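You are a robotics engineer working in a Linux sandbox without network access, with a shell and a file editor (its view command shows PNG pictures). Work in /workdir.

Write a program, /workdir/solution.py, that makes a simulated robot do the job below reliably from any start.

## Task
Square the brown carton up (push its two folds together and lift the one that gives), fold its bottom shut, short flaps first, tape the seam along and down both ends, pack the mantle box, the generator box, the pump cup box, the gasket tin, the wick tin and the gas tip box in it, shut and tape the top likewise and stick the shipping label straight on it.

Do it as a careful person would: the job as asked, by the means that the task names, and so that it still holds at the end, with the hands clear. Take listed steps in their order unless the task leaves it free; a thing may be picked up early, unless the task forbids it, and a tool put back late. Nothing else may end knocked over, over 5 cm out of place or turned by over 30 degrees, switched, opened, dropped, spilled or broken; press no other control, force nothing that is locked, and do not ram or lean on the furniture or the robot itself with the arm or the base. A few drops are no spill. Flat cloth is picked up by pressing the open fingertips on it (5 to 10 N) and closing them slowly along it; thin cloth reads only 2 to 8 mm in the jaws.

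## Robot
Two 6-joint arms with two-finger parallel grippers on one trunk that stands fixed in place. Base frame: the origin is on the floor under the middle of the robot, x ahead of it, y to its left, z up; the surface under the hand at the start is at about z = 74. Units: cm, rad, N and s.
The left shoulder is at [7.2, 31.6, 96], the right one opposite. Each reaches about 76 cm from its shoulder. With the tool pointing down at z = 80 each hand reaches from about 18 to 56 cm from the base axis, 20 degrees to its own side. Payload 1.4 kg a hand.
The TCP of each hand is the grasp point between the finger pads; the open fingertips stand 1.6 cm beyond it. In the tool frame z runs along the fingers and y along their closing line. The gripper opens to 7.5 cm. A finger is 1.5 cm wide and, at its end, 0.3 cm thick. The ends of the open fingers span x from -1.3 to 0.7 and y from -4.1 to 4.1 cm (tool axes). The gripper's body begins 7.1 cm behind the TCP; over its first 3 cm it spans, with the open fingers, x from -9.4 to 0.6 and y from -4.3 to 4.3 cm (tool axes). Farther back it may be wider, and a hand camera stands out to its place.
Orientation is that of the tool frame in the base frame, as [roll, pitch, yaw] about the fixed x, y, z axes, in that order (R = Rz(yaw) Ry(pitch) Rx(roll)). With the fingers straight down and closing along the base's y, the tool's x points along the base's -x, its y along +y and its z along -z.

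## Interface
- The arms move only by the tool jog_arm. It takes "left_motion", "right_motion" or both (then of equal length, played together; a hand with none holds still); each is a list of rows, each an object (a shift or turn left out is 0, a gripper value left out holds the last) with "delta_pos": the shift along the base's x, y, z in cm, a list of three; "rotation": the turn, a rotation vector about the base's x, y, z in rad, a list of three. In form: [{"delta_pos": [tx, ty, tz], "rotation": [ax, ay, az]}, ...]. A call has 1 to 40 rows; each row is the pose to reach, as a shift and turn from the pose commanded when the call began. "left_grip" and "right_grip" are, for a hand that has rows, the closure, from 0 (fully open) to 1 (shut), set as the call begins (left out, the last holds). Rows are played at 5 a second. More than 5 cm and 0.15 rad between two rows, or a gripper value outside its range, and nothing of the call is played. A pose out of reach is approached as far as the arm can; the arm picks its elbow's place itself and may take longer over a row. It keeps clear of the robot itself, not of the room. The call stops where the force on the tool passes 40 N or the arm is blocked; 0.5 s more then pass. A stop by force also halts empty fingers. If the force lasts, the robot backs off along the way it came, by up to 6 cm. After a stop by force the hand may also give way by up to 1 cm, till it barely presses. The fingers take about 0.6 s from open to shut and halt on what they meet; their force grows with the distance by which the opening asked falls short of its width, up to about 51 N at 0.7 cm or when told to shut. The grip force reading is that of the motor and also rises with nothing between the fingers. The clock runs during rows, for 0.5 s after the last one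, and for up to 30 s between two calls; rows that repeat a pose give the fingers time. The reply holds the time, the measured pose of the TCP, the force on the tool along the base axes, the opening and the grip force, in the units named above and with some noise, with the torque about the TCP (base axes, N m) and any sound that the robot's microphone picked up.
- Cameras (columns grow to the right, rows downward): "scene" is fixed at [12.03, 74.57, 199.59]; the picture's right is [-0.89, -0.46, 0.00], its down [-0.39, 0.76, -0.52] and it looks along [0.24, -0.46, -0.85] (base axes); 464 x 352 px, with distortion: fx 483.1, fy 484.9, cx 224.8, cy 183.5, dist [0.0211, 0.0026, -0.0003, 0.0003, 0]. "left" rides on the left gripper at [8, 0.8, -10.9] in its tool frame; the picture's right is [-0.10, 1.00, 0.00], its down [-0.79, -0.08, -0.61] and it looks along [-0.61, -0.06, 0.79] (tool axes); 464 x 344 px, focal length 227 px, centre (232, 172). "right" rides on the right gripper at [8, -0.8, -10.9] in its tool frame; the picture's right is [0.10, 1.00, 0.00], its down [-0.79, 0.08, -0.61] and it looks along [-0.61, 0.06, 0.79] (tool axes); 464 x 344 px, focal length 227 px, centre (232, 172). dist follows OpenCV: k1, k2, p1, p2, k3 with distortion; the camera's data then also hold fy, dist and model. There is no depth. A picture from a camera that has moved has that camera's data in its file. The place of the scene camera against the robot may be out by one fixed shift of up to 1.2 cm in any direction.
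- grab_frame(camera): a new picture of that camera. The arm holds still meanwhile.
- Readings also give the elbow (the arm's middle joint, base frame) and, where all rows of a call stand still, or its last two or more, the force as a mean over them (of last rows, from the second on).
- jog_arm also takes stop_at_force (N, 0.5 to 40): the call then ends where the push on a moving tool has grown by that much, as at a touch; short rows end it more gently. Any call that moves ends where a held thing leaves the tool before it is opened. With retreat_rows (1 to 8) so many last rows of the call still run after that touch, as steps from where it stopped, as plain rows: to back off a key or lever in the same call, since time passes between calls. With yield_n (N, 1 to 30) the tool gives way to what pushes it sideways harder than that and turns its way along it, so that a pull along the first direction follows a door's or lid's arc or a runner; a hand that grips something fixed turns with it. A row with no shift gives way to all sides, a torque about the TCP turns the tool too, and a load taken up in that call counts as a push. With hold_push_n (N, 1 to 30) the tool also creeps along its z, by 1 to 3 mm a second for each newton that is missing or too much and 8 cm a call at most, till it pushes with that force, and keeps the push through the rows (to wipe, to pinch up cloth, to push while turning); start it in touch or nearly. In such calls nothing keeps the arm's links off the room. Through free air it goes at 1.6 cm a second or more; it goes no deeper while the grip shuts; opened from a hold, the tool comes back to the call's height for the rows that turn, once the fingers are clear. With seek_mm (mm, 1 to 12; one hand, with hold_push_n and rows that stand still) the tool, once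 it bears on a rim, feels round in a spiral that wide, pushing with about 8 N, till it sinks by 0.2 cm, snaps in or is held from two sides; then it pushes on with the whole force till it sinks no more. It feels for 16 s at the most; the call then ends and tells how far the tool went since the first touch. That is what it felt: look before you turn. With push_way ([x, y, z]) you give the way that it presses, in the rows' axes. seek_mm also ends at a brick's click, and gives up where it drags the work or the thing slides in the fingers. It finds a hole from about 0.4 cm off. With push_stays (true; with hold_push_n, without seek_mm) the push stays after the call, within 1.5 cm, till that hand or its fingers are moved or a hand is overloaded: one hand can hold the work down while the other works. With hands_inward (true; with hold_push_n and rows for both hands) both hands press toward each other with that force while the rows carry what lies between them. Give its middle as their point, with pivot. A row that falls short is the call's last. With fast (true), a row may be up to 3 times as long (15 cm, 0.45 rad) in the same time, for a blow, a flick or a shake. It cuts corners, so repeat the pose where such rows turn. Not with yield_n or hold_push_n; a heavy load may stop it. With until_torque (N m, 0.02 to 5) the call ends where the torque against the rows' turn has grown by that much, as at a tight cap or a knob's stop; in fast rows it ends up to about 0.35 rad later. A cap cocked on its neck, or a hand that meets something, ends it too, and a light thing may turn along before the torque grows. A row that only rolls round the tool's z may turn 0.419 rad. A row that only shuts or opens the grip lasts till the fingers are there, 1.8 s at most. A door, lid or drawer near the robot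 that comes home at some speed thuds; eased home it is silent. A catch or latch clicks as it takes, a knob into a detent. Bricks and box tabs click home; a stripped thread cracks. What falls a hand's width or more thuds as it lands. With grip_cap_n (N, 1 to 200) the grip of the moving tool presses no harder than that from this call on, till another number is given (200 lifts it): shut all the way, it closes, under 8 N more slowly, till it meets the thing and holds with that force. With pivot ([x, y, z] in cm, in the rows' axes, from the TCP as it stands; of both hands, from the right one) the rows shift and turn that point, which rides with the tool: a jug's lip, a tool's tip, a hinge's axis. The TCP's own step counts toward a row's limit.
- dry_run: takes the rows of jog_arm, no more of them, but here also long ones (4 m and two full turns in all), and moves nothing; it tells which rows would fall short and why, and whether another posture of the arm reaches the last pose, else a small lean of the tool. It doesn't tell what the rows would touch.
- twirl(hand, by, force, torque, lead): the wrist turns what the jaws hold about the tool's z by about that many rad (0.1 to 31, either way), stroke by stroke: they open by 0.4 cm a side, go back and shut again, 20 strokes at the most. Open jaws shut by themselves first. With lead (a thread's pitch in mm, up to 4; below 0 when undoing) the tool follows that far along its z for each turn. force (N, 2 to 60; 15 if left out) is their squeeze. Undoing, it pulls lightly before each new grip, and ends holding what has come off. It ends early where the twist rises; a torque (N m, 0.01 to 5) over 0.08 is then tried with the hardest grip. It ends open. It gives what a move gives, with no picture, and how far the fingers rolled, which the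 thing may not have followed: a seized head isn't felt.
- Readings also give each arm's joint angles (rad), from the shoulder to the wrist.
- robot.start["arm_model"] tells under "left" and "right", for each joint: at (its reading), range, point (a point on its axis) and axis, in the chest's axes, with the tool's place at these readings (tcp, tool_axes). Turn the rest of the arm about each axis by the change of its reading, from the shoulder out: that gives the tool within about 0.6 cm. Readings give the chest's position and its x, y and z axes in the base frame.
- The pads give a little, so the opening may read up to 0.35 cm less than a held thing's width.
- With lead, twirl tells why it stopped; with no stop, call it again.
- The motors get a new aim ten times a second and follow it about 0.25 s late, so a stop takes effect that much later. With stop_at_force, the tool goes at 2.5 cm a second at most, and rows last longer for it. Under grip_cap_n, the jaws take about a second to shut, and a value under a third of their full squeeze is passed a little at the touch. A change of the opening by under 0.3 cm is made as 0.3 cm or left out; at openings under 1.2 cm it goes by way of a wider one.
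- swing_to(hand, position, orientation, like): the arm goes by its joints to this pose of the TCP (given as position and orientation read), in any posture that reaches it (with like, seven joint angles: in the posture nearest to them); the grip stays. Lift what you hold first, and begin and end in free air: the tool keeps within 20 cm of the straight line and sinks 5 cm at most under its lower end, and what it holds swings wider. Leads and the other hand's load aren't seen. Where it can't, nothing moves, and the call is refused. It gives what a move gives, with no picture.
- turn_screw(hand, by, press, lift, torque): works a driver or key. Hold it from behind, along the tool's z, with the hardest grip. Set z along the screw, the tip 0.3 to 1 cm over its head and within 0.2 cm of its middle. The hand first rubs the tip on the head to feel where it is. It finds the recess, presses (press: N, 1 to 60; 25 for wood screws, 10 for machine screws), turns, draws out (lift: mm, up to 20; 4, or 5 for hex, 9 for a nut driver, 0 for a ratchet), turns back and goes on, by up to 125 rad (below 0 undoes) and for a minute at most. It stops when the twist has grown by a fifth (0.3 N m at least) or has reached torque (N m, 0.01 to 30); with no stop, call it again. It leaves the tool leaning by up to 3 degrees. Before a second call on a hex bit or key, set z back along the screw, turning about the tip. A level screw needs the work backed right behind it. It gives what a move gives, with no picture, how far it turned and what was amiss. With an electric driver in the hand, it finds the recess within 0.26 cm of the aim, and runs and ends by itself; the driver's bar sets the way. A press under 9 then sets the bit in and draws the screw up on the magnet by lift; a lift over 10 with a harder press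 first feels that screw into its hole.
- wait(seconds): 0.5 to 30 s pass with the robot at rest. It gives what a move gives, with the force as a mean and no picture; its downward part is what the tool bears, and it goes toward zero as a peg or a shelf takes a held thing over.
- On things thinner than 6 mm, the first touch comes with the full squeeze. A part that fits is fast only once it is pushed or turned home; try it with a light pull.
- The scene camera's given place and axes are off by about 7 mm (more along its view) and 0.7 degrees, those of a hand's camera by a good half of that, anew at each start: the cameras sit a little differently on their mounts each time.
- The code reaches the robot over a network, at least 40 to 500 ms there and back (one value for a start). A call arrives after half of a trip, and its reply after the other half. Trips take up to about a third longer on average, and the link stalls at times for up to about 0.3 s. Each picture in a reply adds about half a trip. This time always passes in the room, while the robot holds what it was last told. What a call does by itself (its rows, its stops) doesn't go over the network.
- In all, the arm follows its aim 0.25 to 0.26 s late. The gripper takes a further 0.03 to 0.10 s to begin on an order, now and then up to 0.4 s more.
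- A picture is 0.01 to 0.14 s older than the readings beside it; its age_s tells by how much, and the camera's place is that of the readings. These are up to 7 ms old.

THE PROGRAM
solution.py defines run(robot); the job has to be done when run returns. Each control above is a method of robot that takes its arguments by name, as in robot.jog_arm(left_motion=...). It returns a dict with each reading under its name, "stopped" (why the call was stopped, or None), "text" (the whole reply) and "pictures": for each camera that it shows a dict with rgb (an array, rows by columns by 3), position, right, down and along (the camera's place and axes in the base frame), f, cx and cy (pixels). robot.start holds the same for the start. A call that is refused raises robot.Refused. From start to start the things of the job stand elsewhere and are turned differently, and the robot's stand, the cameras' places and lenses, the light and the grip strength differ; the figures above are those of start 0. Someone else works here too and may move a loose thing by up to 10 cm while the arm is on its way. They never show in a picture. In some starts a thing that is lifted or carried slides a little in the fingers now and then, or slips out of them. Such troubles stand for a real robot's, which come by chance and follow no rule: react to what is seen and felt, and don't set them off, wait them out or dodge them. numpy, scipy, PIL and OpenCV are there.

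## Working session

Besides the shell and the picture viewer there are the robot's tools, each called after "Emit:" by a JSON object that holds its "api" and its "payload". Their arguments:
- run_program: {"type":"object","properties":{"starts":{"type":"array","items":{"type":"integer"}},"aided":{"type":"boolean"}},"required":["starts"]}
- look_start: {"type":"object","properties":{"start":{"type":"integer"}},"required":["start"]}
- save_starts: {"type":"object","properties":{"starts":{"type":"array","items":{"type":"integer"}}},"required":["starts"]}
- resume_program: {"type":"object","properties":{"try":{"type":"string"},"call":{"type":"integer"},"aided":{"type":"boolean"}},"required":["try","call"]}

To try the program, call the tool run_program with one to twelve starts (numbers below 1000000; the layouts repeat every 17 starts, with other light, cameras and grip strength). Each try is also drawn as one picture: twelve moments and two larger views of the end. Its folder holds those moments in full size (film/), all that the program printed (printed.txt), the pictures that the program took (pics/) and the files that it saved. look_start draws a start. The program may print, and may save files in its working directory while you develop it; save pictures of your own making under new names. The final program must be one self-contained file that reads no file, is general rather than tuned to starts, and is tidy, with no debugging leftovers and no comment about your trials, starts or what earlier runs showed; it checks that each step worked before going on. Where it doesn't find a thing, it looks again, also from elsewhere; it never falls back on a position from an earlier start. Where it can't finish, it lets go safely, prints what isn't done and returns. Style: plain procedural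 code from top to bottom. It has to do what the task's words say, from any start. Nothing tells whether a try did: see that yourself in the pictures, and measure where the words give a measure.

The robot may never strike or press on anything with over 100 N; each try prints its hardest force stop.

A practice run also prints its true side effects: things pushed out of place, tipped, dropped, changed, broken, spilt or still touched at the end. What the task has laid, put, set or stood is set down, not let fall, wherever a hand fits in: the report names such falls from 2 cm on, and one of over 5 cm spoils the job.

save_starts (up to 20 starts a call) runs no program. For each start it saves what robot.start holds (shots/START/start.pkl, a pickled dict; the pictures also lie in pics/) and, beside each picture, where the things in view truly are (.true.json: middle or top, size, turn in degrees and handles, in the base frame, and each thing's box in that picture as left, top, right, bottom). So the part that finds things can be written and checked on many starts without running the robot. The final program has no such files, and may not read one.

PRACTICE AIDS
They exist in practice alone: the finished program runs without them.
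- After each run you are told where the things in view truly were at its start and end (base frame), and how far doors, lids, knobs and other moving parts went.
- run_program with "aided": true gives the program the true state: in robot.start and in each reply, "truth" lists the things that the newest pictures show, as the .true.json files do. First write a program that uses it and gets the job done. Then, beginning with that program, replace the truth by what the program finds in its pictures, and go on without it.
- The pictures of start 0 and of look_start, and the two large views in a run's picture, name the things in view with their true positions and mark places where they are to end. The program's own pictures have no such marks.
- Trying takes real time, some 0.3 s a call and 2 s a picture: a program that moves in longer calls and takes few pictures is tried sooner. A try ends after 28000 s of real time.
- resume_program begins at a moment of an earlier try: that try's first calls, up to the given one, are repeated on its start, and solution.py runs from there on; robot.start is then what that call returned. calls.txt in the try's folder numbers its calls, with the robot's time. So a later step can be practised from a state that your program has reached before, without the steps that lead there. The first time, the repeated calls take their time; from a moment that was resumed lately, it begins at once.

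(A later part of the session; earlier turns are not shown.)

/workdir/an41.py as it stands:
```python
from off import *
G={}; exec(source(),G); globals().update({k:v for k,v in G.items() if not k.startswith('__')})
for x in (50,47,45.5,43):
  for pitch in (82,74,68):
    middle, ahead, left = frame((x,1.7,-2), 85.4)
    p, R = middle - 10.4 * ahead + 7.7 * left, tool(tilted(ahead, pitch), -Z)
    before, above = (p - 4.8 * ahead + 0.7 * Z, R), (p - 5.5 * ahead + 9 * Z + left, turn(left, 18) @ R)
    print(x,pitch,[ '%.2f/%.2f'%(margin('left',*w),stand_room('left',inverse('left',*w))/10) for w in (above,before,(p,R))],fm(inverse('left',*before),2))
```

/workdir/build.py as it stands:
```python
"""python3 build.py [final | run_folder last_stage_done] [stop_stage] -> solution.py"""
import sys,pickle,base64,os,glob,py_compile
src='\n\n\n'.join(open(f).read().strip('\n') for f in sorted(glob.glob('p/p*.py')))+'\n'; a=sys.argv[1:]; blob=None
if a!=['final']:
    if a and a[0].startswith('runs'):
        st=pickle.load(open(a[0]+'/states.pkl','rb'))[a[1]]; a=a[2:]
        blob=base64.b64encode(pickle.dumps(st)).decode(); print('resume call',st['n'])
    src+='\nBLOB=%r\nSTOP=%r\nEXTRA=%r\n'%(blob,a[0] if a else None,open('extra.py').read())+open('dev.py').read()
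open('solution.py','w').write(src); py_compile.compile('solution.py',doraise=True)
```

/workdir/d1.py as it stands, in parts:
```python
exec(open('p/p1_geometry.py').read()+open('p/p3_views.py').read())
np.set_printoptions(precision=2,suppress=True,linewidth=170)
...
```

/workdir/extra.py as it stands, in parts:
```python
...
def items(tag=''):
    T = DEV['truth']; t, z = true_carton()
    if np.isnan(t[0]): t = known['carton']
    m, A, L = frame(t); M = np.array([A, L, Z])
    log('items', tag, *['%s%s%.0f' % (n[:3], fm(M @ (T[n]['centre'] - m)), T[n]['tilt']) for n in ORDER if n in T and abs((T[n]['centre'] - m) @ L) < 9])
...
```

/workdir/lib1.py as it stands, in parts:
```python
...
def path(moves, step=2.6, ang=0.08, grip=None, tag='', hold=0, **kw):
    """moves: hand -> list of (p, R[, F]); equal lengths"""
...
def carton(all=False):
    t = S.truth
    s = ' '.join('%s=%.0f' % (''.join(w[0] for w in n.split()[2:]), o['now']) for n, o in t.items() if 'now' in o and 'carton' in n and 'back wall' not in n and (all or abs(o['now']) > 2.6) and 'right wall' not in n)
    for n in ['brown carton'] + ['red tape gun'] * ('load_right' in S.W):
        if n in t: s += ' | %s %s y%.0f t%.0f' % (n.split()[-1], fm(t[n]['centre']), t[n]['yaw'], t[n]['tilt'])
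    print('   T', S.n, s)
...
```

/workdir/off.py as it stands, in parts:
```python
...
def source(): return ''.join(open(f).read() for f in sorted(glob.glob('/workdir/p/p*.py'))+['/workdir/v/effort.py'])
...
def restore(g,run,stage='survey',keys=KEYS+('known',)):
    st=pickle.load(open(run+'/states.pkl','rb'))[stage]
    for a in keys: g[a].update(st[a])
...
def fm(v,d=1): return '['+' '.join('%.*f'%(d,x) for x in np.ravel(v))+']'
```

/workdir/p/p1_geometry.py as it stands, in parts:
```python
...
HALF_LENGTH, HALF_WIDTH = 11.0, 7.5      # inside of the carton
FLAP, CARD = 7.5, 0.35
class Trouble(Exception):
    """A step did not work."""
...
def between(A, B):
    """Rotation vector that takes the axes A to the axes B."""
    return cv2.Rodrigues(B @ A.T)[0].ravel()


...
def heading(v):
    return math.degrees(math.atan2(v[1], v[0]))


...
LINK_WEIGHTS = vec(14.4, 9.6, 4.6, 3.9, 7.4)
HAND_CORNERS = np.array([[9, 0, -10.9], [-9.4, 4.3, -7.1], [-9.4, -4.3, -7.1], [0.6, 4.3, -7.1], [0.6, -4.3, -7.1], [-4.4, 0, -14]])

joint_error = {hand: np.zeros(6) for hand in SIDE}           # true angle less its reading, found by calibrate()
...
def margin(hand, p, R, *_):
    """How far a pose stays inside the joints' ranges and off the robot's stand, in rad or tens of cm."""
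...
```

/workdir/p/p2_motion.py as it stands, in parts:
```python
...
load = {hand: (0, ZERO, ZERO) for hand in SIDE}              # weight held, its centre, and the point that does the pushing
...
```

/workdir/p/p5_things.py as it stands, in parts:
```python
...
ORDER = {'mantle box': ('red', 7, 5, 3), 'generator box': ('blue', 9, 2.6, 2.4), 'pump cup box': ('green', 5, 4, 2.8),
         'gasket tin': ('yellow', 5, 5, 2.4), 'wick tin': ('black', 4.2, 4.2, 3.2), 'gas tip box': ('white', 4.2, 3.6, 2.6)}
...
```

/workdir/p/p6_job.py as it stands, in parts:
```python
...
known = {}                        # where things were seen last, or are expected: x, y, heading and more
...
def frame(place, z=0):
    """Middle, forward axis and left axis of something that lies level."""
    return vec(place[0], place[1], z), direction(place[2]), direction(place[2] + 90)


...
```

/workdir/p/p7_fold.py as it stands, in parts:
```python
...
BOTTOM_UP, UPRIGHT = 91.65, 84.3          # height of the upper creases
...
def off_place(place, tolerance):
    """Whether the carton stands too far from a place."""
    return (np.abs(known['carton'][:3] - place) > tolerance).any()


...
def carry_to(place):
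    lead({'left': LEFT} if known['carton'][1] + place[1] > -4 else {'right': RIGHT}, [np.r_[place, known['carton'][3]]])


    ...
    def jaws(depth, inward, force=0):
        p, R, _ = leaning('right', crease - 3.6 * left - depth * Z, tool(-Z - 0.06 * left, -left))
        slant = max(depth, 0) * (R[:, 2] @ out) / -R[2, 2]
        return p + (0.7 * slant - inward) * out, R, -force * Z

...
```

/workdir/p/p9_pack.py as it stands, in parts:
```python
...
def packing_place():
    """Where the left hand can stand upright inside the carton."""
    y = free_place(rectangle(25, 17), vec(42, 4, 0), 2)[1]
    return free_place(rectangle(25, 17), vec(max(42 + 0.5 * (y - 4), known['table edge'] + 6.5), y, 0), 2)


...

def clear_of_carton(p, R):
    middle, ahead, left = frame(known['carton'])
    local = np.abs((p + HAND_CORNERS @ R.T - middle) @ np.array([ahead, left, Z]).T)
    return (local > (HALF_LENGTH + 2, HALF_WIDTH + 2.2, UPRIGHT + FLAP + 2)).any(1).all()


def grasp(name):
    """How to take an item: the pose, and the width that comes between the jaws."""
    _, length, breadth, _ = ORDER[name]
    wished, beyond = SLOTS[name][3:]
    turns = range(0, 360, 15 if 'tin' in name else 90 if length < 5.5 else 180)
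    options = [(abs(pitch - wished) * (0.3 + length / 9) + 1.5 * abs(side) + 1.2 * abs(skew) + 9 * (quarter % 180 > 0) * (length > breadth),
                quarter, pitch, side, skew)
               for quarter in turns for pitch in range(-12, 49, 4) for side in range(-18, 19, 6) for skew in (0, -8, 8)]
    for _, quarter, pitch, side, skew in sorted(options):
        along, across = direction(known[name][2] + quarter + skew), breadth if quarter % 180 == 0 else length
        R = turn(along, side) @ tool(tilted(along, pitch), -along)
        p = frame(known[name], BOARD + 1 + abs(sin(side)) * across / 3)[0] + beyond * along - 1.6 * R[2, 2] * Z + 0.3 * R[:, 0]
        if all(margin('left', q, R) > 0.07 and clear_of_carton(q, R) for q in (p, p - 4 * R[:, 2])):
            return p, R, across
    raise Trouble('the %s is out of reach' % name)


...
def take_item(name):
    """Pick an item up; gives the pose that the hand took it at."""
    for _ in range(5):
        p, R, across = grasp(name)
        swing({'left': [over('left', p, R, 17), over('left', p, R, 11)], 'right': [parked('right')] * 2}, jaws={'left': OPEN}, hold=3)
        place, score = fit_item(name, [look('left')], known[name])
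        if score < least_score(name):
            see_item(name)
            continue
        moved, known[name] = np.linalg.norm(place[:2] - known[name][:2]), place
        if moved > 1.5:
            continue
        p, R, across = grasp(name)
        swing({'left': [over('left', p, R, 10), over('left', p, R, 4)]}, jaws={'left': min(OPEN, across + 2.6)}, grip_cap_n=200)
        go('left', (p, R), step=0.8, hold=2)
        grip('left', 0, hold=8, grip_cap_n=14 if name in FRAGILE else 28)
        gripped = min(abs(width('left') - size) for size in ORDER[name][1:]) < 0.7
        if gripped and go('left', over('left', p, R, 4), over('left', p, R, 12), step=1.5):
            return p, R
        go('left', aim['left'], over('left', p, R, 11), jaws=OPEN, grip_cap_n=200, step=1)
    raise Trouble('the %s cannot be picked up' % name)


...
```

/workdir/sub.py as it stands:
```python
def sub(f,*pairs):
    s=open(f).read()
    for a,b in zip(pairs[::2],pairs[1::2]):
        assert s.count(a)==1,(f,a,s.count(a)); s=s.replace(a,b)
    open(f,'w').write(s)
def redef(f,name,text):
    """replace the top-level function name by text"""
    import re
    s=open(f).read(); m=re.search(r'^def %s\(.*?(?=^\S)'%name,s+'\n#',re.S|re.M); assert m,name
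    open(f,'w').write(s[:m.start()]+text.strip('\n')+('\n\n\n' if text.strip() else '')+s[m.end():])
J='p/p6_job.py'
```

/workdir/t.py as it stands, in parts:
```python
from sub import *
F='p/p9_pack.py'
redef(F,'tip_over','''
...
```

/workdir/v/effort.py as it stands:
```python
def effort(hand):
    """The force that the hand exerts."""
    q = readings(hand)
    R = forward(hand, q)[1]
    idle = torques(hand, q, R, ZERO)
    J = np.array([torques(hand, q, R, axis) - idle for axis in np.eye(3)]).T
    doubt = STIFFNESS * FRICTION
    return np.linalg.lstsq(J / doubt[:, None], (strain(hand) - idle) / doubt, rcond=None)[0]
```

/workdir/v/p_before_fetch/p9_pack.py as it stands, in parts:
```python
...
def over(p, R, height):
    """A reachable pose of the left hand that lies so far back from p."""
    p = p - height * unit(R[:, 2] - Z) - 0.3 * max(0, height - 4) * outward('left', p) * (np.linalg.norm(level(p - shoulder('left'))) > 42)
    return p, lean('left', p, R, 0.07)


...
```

View /workdir/t0.png

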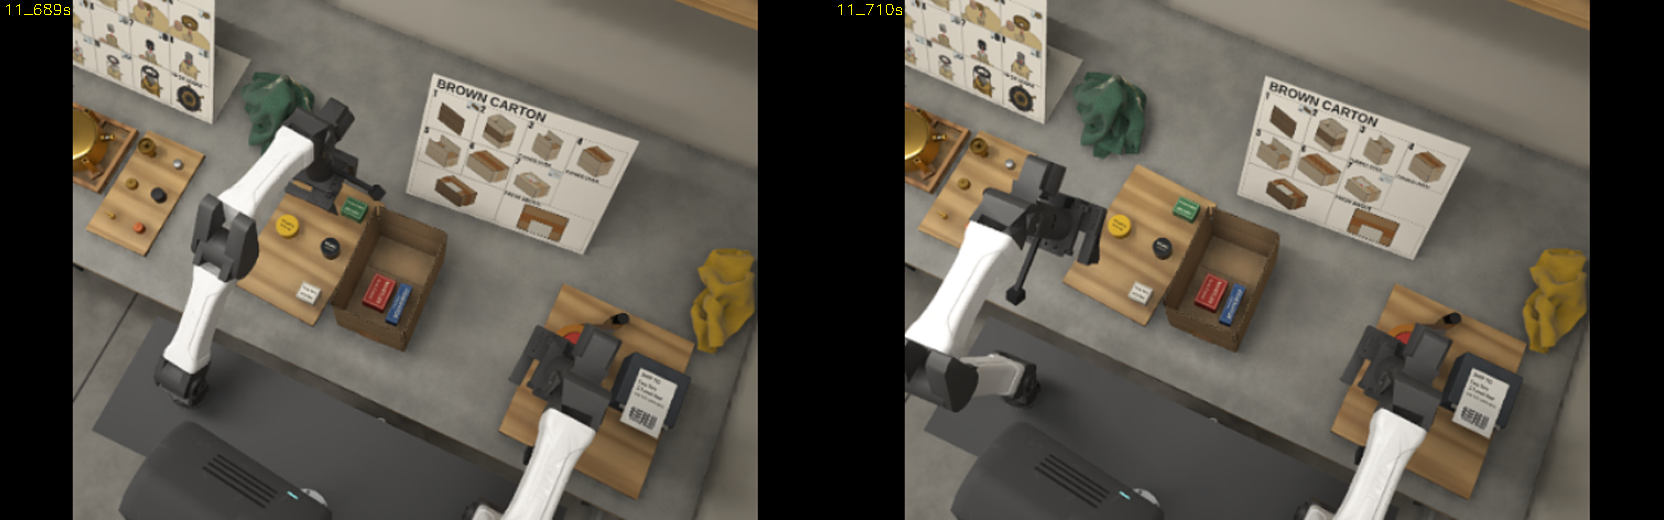

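```bash
cd /workdir && cp -r p v/p_157 && python3 - <<'EOF'
from sub import *
sub('p/p1_geometry.py','''HAND_CORNERS = np.array([[9, 0, -10.9], [-9.4, 4.3, -7.1], [-9.4, -4.3, -7.1], [0.6, 4.3, -7.1], [0.6, -4.3, -7.1], [-4.4, 0, -14]])
''','''HAND_CORNERS = np.array([[x, side * y, z] for side in (1, -1)
                         for x, y, z in ((10, 2.7, -10), (-9.4, 4.3, -7.1), (0.6, 4.3, -7.1), (-4.4, 0, -14))])
''')
redef('p/p9_pack.py','clear_of_carton','''
def carton_room(p, R):
    """How far the hand and its camera stay from the open carton."""
    middle, ahead, left = frame(known['carton'])
    points = p + ((HAND_CORNERS[:, None] + HAND_CORNERS) / 2) @ R.T
    return (np.abs((points - middle) @ np.array([ahead, left, Z]).T) - (HALF_LENGTH + CARD, HALF_WIDTH + CARD, UPRIGHT + FLAP)).max(2).min()
''')
sub('p/p9_pack.py','''def grasp(name):
    """How to take an item: the pose, and the width that comes between the jaws."""''','''def grasp(name, room):
    """How to take an item, if possible with so much room from the carton: the pose, and the width that comes between the jaws."""''',
'''    for _, quarter, pitch, side, skew in sorted(options):''','''    for least, (_, quarter, pitch, side, skew) in itertools.product((room, room / 2), sorted(options)):''',
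'''margin('left', q, R) > 0.07 and clear_of_carton(q, R) for''','''carton_room(q, R) > least and margin('left', q, R) > 0.07 for''',
'''    for _ in range(5):
        p, R, across = grasp(name)
''','''    for room in (1.4, 1.4, 2.2, 3, 3, 1.4):
        p, R, across = grasp(name, room)
''','''        p, R, across = grasp(name)
''','''        p, R, across = grasp(name, room)
''')
EOF
cat > lays.py <<'EOF'
import glob,re
RUNS={}
for r in sorted(glob.glob('/workdir/runs/14[39]_*')+glob.glob('/workdir/runs/156_*')+glob.glob('/workdir/runs/13[4-7]_*')[::-1],key=lambda r:r.split('/')[-1][:3]):
    import pickle,os
    if os.path.exists(r+'/states.pkl') and 'survey' in pickle.load(open(r+'/states.pkl','rb')): RUNS[int(r.split('start')[1])%17]=r
EOF
cat > an45.py <<'EOF'
from off import *
from lays import RUNS
import time
exec(source()); g=globals(); old={}; exec(''.join(open(f).read() for f in sorted(glob.glob('v/p_157/p*.py'))),old)
print(sorted(RUNS))
for s,run in sorted(RUNS.items()):
    known.clear(); restore(g,run); restore(old,run); known['rim']=UPRIGHT; home=packing_place(); out=[]
    for name in ORDER:
        res=set()
        for dy in (0,2.5,5):
            old['known']['carton']=known['carton']=np.r_[home+(0.4,dy,2),np.zeros(5)]
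            try: a=old['grasp'](name)
            except Exception: a=None
            row=[]
            for room in (1.4,3):
                try: b=grasp(name,room); row.append('%.0f(%.1f)'%(np.degrees(np.linalg.norm(between(a[1],b[1]))) if a else -1,carton_room(*b[:2])))
                except Trouble: row.append('NONE')
            if not row[0].startswith('0(') or 'NONE' in row: out.append('%s+%.0f:%s old%.1f'%(name[:4],dy,'/'.join(row),carton_room(*a[:2]) if a else -9))
    print(s,fm(home),*out)
EOF
python3 an45.py
```

```text
[0, 1, 3, 4, 5, 6, 7, 8, 9, 10, 11, 12, 13, 14, 15, 16]
0 [42.0 4.0 0.0]
1 [42.0 4.0 0.0]
3 [42.0 4.0 0.0] pump+5:90(4.4)/90(4.4) old0.4
4 [42.0 4.0 0.0]
5 [40.8 1.5 0.0] mant+5:6(1.5)/6(1.5) old2.2
6 [42.0 4.0 0.0]
7 [42.0 4.0 0.0] pump+2:8(1.5)/14(3.4) old0.6 pump+5:18(1.5)/22(3.5) old-1.0
8 [42.0 4.0 0.0]
9 [41.5 3.0 0.0] pump+2:10(1.4)/20(3.3) old-0.6 pump+5:10(1.9)/10(1.9) old-0.3
10 [39.9 -3.8 0.0] mant+5:14(2.3)/20(3.1) old0.5 pump+5:-1(1.4)/-1(1.6) old-9.0
11 [42.0 4.0 0.0]
12 [42.0 4.0 0.0]
13 [42.0 4.0 0.0] pump+5:4(1.4)/12(3.2) old1.2
14 [42.0 4.0 0.0]
15 [42.0 4.0 0.0]
16 [42.0 4.0 0.0] pump+0:90(3.3)/90(3.3) old-0.9 pump+2:90(1.5)/91(3.1) old-1.0 pump+5:180(1.5)/168(1.7) old-1.5 wick+2:4(1.8)/13(3.4) old1.9 wick+5:29(1.7)/29(1.7) old-1.0
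```

```bash
cd /workdir && python3 - <<'EOF'
from sub import *
sub('p/p9_pack.py','''            return p, R, across
    raise Trouble('the %s is out of reach' % name)
''','''            return p, R, across
    return None
''','''    for room in (1.4, 1.4, 2.2, 3, 3, 1.4):
        p, R, across = grasp(name, room)
''','''    for room in (1.4, 1.4, 2.2, 3, 3, 1.4):
        plan = grasp(name, room)
        if not plan and not off_place(packing_place() - 4 * Y, (3, 2.5, 9)):
            raise Trouble('the %s is out of reach' % name)
        if not plan:
            carry_to(packing_place() - 4 * Y)
            continue
        p, R, across = plan
''','''        if moved > 1.5:
            continue
        p, R, across = grasp(name, room)
''','''        plan = grasp(name, room)
        if moved > 1.5 or not plan:
            continue
        p, R, across = plan
''','''    """How to take an item, if possible with so much room from the carton: the pose, and the width that comes between the jaws."""''',
'''    """How to take an item with so much room from the carton, or half of it: the pose, and the width between the jaws."""''')
EOF
cat > an46.py <<'EOF'
from off import *
from lays import RUNS
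exec(source()); g=globals()
for s,names in ((16,('pump cup box','wick tin','gas tip box')),(10,('mantle box','pump cup box','wick tin')),(7,('pump cup box',)),(9,('pump cup box',))):
    known.clear(); restore(g,RUNS[s]); known['rim']=UPRIGHT; home=packing_place()
    for name in names:
        row=[]
        for dy in (0,1,2.5,5):
            known['carton']=np.r_[home+(0.4,dy,2),np.zeros(5)]; p,R,a=grasp(name,1.4)
            way=[over('left',p,R,h) for h in (4,10,11,12,17)]
            row.append('yaw%.0f pitch%.0f side%.0f w%.1f way%.1f m%.2f'%(heading(-R[:,0]),-57*R[2,0],57*R[2,1],a,min(carton_room(*w) for w in way),min(margin('left',*w) for w in way)))
        print(s,name[:4],' | '.join(row))
EOF
python3 an46.py; sed -n '/^def take_item/,/^def dangles/p' p/p9_pack.py | head -34; grep -n "plan_fetch\|def " an41.py | head
```

```text
16 pump yaw-3 pitch8 side0 w5.0 way3.3 m0.13 | yaw-3 pitch8 side0 w5.0 way2.3 m0.13 | yaw-2 pitch4 side-6 w5.0 way1.7 m0.07 | yaw-93 pitch42 side-0 w4.0 way2.8 m0.08
16 wick yaw6 pitch-0 side0 w4.2 way4.3 m0.15 | yaw6 pitch-0 side0 w4.2 way3.3 m0.15 | yaw6 pitch-0 side0 w4.2 way1.8 m0.15 | yaw6 pitch0 side-18 w4.2 way2.3 m0.25
16 gas  yaw-92 pitch23 side-0 w3.6 way3.9 m0.19 | yaw-92 pitch23 side-0 w3.6 way2.9 m0.19 | yaw-92 pitch30 side0 w3.6 way3.1 m0.19 | yaw-92 pitch40 side-0 w3.6 way3.4 m0.19
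10 mant yaw7 pitch16 side-0 w5.0 way5.1 m0.13 | yaw7 pitch16 side-0 w5.0 way4.1 m0.13 | yaw7 pitch16 side-0 w5.0 way3.0 m0.13 | yaw9 pitch8 side-12 w5.0 way2.7 m0.07
10 pump yaw11 pitch-0 side0 w4.0 way3.7 m0.16 | yaw11 pitch-0 side0 w4.0 way2.7 m0.16 | yaw11 pitch0 side-6 w4.0 way2.2 m0.24 | yaw17 pitch-8 side-18 w4.0 way2.1 m0.26
10 wick yaw3 pitch-0 side0 w4.2 way14.2 m0.18 | yaw3 pitch-0 side0 w4.2 way13.2 m0.18 | yaw3 pitch-0 side0 w4.2 way11.7 m0.18 | yaw3 pitch-0 side0 w4.2 way9.2 m0.18
7 pump yaw40 pitch-0 side0 w4.0 way3.1 m0.17 | yaw40 pitch-0 side0 w4.0 way2.1 m0.17 | yaw40 pitch-8 side0 w4.0 way1.7 m0.10 | yaw37 pitch-12 side-12 w4.0 way2.4 m0.13
9 pump yaw32 pitch-0 side0 w4.0 way1.9 m0.14 | yaw32 pitch-8 side-0 w4.0 way1.7 m0.11 | yaw24 pitch-0 side-6 w4.0 way1.6 m0.23 | yaw21 pitch-8 side-18 w4.0 way2.6 m0.19
def take_item(name):
    """Pick an item up; gives the pose that the hand took it at."""
    for room in (1.4, 1.4, 2.2, 3, 3, 1.4):
        plan = grasp(name, room)
        if not plan and not off_place(packing_place() - 4 * Y, (3, 2.5, 9)):
            raise Trouble('the %s is out of reach' % name)
        if not plan:
            carry_to(packing_place() - 4 * Y)
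            continue
        p, R, across = plan
        swing({'left': [over('left', p, R, 17), over('left', p, R, 11)], 'right': [parked('right')] * 2}, jaws={'left': OPEN}, hold=3)
        place, score = fit_item(name, [look('left')], known[name])
        if score < least_score(name):
            see_item(name)
            continue
        moved, known[name] = np.linalg.norm(place[:2] - known[name][:2]), place
        plan = grasp(name, room)
        if moved > 1.5 or not plan:
            continue
        p, R, across = plan
        swing({'left': [over('left', p, R, 10), over('left', p, R, 4)]}, jaws={'left': min(OPEN, across + 2.6)}, grip_cap_n=200)
        go('left', (p, R), step=0.8, hold=2)
        grip('left', 0, hold=8, grip_cap_n=14 if name in FRAGILE else 28)
        gripped = min(abs(width('left') - size) for size in ORDER[name][1:]) < 0.7
        if gripped and go('left', over('left', p, R, 4), over('left', p, R, 12), step=1.5):
            return p, R
        go('left', aim['left'], over('left', p, R, 11), jaws=OPEN, grip_cap_n=200, step=1)
    raise Trouble('the %s cannot be picked up' % name)


def dangles(name, p, R):
```

```bash
cd /workdir && ls -d runs/14[1-8]_* runs/150* | tr '\n' ' '; grep -H -i 'fallen\|fetch\|plan\|topple' runs/14[4-8]_*/log.txt | cut -c1-170 | head; head -c 1500 an41.py
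```

```text
runs/141_start16 runs/142_start17 runs/142_start18 runs/142_start19 runs/142_start20 runs/142_start21 runs/142_start22 runs/142_start23 runs/142_start24 runs/142_start25 runs/142_start26 runs/143_start30 runs/143_start33 runs/143_start37 runs/143_start38 runs/143_start39 runs/143_start40 runs/143_start41 runs/143_start42 runs/144_start17 runs/145_start23 runs/146_start23 runs/147_start19 runs/148_start19 runs/150_start45 runs/144_start17/log.txt:190 fallen seen [30.8 -25.1 78.3 351.9 0.1 -0.6] true ([39.7, -24.7, 78.1], [[30.2, -25.0, 78.1]], -8.0, 0)
runs/144_start17/log.txt:190 plan [34.3 -25.6 77.9] [0.3 -0.0 -1.0] -> [42.5 -26.4 77.7] [0.3 -0.0 -1.0]
runs/144_start17/log.txt:208 fallen seen [38.8 -26.3 77.9 -0.6 2.2 0.4] true None
runs/145_start23/log.txt:184 fallen seen [37.7 -28.0 76.7 177.0 4.5 2.1] true None
runs/145_start23/log.txt:184 plan [39.6 -28.1 76.2] [-0.1 -0.0 -1.0] -> [35.4 -39.4 77.7] [0.0 0.0 -1.0]
runs/145_start23/log.txt:198 fallen seen [35.4 -28.4 77.0 179.7 -0.7 2.5] true None
runs/145_start23/log.txt:198 plan [37.4 -28.4 76.6] [0.0 -0.0 -1.0] -> [35.4 -39.4 77.7] [0.0 0.0 -1.0]
runs/145_start23/log.txt:222 recovered the fallen tape gun is not to be seen
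runs/146_start23/log.txt:186 fallen seen [37.0 -28.0 77.0 -3.0 -1.8 178.3] true ([46.2, -30.4, 77.9], [[37.0, -28.1, 77.3]], -4.0, 176)
runs/146_start23/log.txt:186 plan [40.5 -28.2 76.5] [0.2 -0.0 -1.0] -> [38.6 -26.4 80.4] [0.3 1.0 -0.1]
from off import *
G={}; exec(source(),G); globals().update({k:v for k,v in G.items() if not k.startswith('__')})
for x in (50,47,45.5,43):
  for pitch in (82,74,68):
    middle, ahead, left = frame((x,1.7,-2), 85.4)
    p, R = middle - 10.4 * ahead + 7.7 * left, tool(tilted(ahead, pitch), -Z)
    before, above = (p - 4.8 * ahead + 0.7 * Z, R), (p - 5.5 * ahead + 9 * Z + left, turn(left, 18) @ R)
    print(x,pitch,[ '%.2f/%.2f'%(margin('left',*w),stand_room('left',inverse('left',*w))/10) for w in (above,before,(p,R))],fm(inverse('left',*before),2))
```

```bash
cd /workdir && python3 build.py final && python3 lint.py && wc -l solution.py
```

```text
unused ['run'] twice []
undefined ['np', 'math', 'cv2', 'itertools', 're']
2096 lines; longest 140 0
2095 solution.py
```

```bash
cd /workdir && cat p/p8b_fetch.py && cat off.py | head -70
```

```text
# ---------------------------------------------------------------- a gun that has fallen

# The gun's parts about the middle of its handle.
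HANDLE, TAPE_ROLL = prism(rectangle(12.6, 2.15), -1.4, 1.4), prism(circle(11) + vec(12.35, 2.78, 0), -2.4, 2.4)
ROLLER = vec(22.85, -3.08, 0)
GUN_HULL = np.vstack([HANDLE[0], TAPE_ROLL[0], prism(rectangle(3, 3) + ROLLER, -2.9, 2.9)[0]])
RESTS = ((0, 0), (0, 180), (26, -90))                     # rise of its nose and roll: hub up, hub down, and on its edge


def gun_axes(yaw, rise, roll):
    return turn(Z, yaw) @ turn(Y, -rise) @ turn(X, roll)


def tumbled(solid):
    """The model of a part of the gun, seen from any side: the handle's middle, and the gun's heading, rise and roll."""
    corners, faces = solid
    return lambda x: (corners @ gun_axes(*x[3:]).T + x[:3], faces + [[len(faces[0]) + k for k in faces[0]]])


def find_handle(views):
    return likeliest(overhead(views, 'red', 77.5), rectangle(12.6, 2.4), range(0, 180, 9), ~inside(ORDER_BOARD, known['order board'], 2))


def find_fallen_gun(views):
    """The red handle tells where the gun lies, and the roll of tape which way round. Gives the place and how clear that is."""
    x, y, angle, _ = find_handle(views)
    options = []
    for end, rest in itertools.product((0, 180), RESTS):
        place, score = fit(tumbled(HANDLE), (x, y, 77.3, angle + end, *rest), (1.2, 1.2, 1, 5, 5, 3), views, 'red', 12)
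        options.append((place, min(1, score / 0.3) * fit(tumbled(TAPE_ROLL), place, (0.4, 0.4, 0.4, 2, 3, 8), views, 'orange', 8)[1]))
    return max(options, key=lambda option: option[1])


def view_from_above(target, aside=0):
    """The right hand's view of a place, from as nearly above it as the arm reaches."""
    out = outward('right', target)
    back = max(0, np.linalg.norm(level(target - shoulder('right'))) - 24)
    return watch(target, ['right'], (33 * Z - back * out + aside * cross(Z, out)) * (1, -1, 1))[0]


def see_fallen_gun():
    x, y = known['table edge'], known['gun home'][1] + 10
    views = []
    for target in ((x + 18, y - 5), (x + 3, y + 4), (x + 36, y + 4), (64, -4)):
        views.append(view_from_above(vec(*target, TABLE)))
        guess = find_handle(views)
        if guess[3] > 0.3:
            middle, along, _ = frame(guess, 77)
            along = along * np.sign(along @ outward('right', middle))
            place, score = find_fallen_gun([view_from_above(middle + end * along, aside) for end, aside in ((-4, 0), (4, -6), (10, 5))])
            if score > 0.1:
                return place
    raise Trouble('the fallen tape gun is not to be seen')


def floor_under(points):
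    """The height of what lies under the points, or close beside them. The wall and the instruction sheet count as very high."""
    things = ((TOOL_BOARD, known['tool board'], 0, BOARD), (rectangle(17, 12), known['label'], 1, FEEDER_TOP),
              (rectangle(23, 16), known['carton'], 1, known['rim'] + 4))
    heights = [np.where(inside(outline, place, room, points), top, TABLE) for outline, place, room, top in things]
    return np.max(heights + [200 * ((points[:, 1] < known['label'][1] - 8) | (points[:, 0] > known['sheet']))], axis=0)


def has_room(p, R, carried=np.zeros((0, 3))):
    """Whether the right hand and its wrist can be at a pose, with points that the hand carries."""
    wrist = forward('right', inverse('right', p, R))[2][3:5] - (0, 2, 4)
    points = np.vstack([p + np.vstack([HAND_CORNERS, carried]) @ R.T, wrist])
    return (points[:, 2] > floor_under(points) + 1).all() and margin('right', p, R) > 0.04


def topple_gun(place):
    """Push a gun that stands on its edge over by the top of its roll, so that its hub comes up."""
    axes = gun_axes(*place[3:])
    hub, top = unit(level(axes[:, 2])), place[:3] + axes @ TAPE_ROLL[0].mean(0) + 3.6 * Z
    for tilt, twist in itertools.product((0, 12, 24, 36), (0, 30, -30)):
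        R = tool(tilted(hub, tilt), -turn(Z, twist) @ outward('right', top))
        way = [leaning('right', top + out * hub + up * Z, R)[:2] for out, up in ((1, 10), (4.2, 3), (4.2, 0), (-3, 0), (-3, 10))]
        if all(has_room(*waypoint) for waypoint in way):
            swing({'right': way[:1]}, jaws={'right': 0})
            return go('right', *way[1:], step=0.7)
    raise Trouble('the fallen tape gun is out of reach')


def grips_on_gun(place):
    """The ways to take the handle from above: the hand's pose, and the same in the gun's axes once that has settled in the jaws."""
    axes = gun_axes(*place[3:])
    for side, pitch, along, facing in itertools.product((0, 12, -12), (15, 0, 30, -15, 45), (3.5, 1, -2), (1, -1)):
        held = along * X - 0.4 * Z, tool(tilted(X, pitch), -facing * X)
        p, R = place[:3] + axes @ held[0], axes @ turn(X, side) @ held[1]
        p[2] = max(p[2], floor_under(p[None])[0] + 2)
        if has_room(p, R) and has_room(p - 4 * R[:, 2], R):
            yield (p, R), held


def rests_for_gun():
    """Poses for the gun to lie at on its board, the nearest to its home first."""
    home = known['gun home']
    middle = frame(home, GUN_MIDDLE)[0] - turn(Z, home[2]) @ (ROLLER - 8 * X)
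    places = itertools.product(range(-120, 121, 20), (0, 4, -4, 8, -8), (0, 3, 6))
    for yaw, ahead, aside in sorted(places, key=lambda place: abs(place[0]) / 5 + abs(place[1]) + place[2]):
        axes = turn(Z, home[2] + yaw)
        p = middle + vec(ahead, aside, 0) - 8 * axes[:, 0]
        if floor_under(p + GUN_HULL @ axes.T).max() == BOARD and p[0] > known['table edge'] + 3:
            yield p, axes


def plan_fetch(place):
    """The hand's poses to pick the gun up at, to carry it through and to lay it down at."""
    options = list(grips_on_gun(place))
    for (middle, axes), (pick, (offset, R)) in itertools.product(rests_for_gun(), options):
        rest = middle + axes @ offset, axes @ R
        for height in (10, 17, 26) if has_room(*rest) else ():
            ends = [(p + height * Z, lean('right', p + height * Z, S, 0.05)) for p, S in (pick, rest)]
            way = ends[:1] + by_joints('right', *ends)
            if all(has_room(*waypoint, (GUN_HULL - offset) @ R) for waypoint in way):
                return pick, way, rest
    raise Trouble('the fallen tape gun is out of reach')


def fetch_gun():
    """Bring the gun back to its place, hub up. That may take several grips."""
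    see_shut()
    for _ in range(6):
        place = see_fallen_gun()
        axes = gun_axes(*place[3:])
        known['gun'] = np.r_[(place[:3] + axes @ ROLLER)[:2], wrapped(place[3])]
        if axes[2, 2] > 0.98 and (np.abs(known['gun'] - known['gun home']) < (3, 3, 9)).all():
            return
        if axes[2, 2] < -0.7:
            raise Trouble('the fallen tape gun lies on its hub')
        if axes[2, 2] < 0.7:
            topple_gun(place)
            continue
        (p, R), way, rest = plan_fetch(place)
        swing({'right': way[:1]}, jaws={'right': 6}, grip_cap_n=200)
        go('right', (p - 4 * R[:, 2], R))
        go('right', (p, R), step=0.6, hold=2)
        grip('right', 0, hold=5)
        load['right'] = (5, (place[:3] + axes @ vec(8.85, 0.9, 0) - p) @ R, ZERO)
        try:
            carry((p + 3 * Z, R), way[0], step=0.8)
            carry(*way[1:], (rest[0] + 5 * Z, rest[1]), step=1.5, angle=0.06, hold=2)
            lay_down(*rest)
        except Slipped:
            withdraw('right')
    raise Trouble('the tape gun cannot be put back')


def recover_gun():
    """What can be done without the gun goes on even if that stays where it fell."""
    try:
        fetch_gun()
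    except Trouble as trouble:
        known['gun lost'] = str(trouble)
        withdraw('right')


def check_gun():
    if 'gun lost' in known:
        raise Trouble(known['gun lost'])
"""offline access to a run"""
import glob,pickle,cv2,numpy as np,json,os
np.set_printoptions(precision=2,suppress=True,linewidth=170)
def source(): return ''.join(open(f).read() for f in sorted(glob.glob('/workdir/p/p*.py'))+['/workdir/v/effort.py'])
def folder(s): return glob.glob('/workdir/runs/11[234]_start%d'%s)[0]
KEYS=('joint_error','base_error','mount_error','white')
def restore(g,run,stage='survey',keys=KEYS+('known',)):
    st=pickle.load(open(run+'/states.pkl','rb'))[stage]
    for a in keys: g[a].update(st[a])
def looks(g,run,stage=None):
    L=[l for l in pickle.load(open(run+'/dev.pkl','rb'))['looks'] if stage in (None,l['stage'])]
    V=[dict(g['make_view'](l['hand'],dict(l['cam'],rgb=cv2.imdecode(l['png'],1)),l['w']>7),n=l['n'],truth=l['truth'],stage=l['stage']) for l in L if l['hand']!='scene']
    return V,{k:o for l in L for k,o in l['truth'].items()}
def surveyed(g,s,again=False):
    """views of survey s under the present calibration code (cached)"""
    f='/workdir/v/cal_%d.pkl'%s
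    if again or not os.path.exists(f):
        for h in g['SIDE']:
            g['joint_error'][h]=np.zeros(6); g['mount_error'][h]=np.zeros(6); g['base_error'][h]=np.zeros(3); g['white'][h]=np.zeros(2); g['command'][h]=(np.zeros(3),np.eye(3))
        V,T=looks(g,folder(s)); keep=g['pose']; g['pose']=lambda h:(); g['calibrate'](V); g['pose']=keep; g['balance'](V)
        pickle.dump({k:g[k] for k in KEYS},open(f,'wb'))
    for k,v in pickle.load(open(f,'rb')).items(): g[k].update(v)
    return looks(g,folder(s))
def fm(v,d=1): return '['+' '.join('%.*f'%(d,x) for x in np.ravel(v))+']'
```

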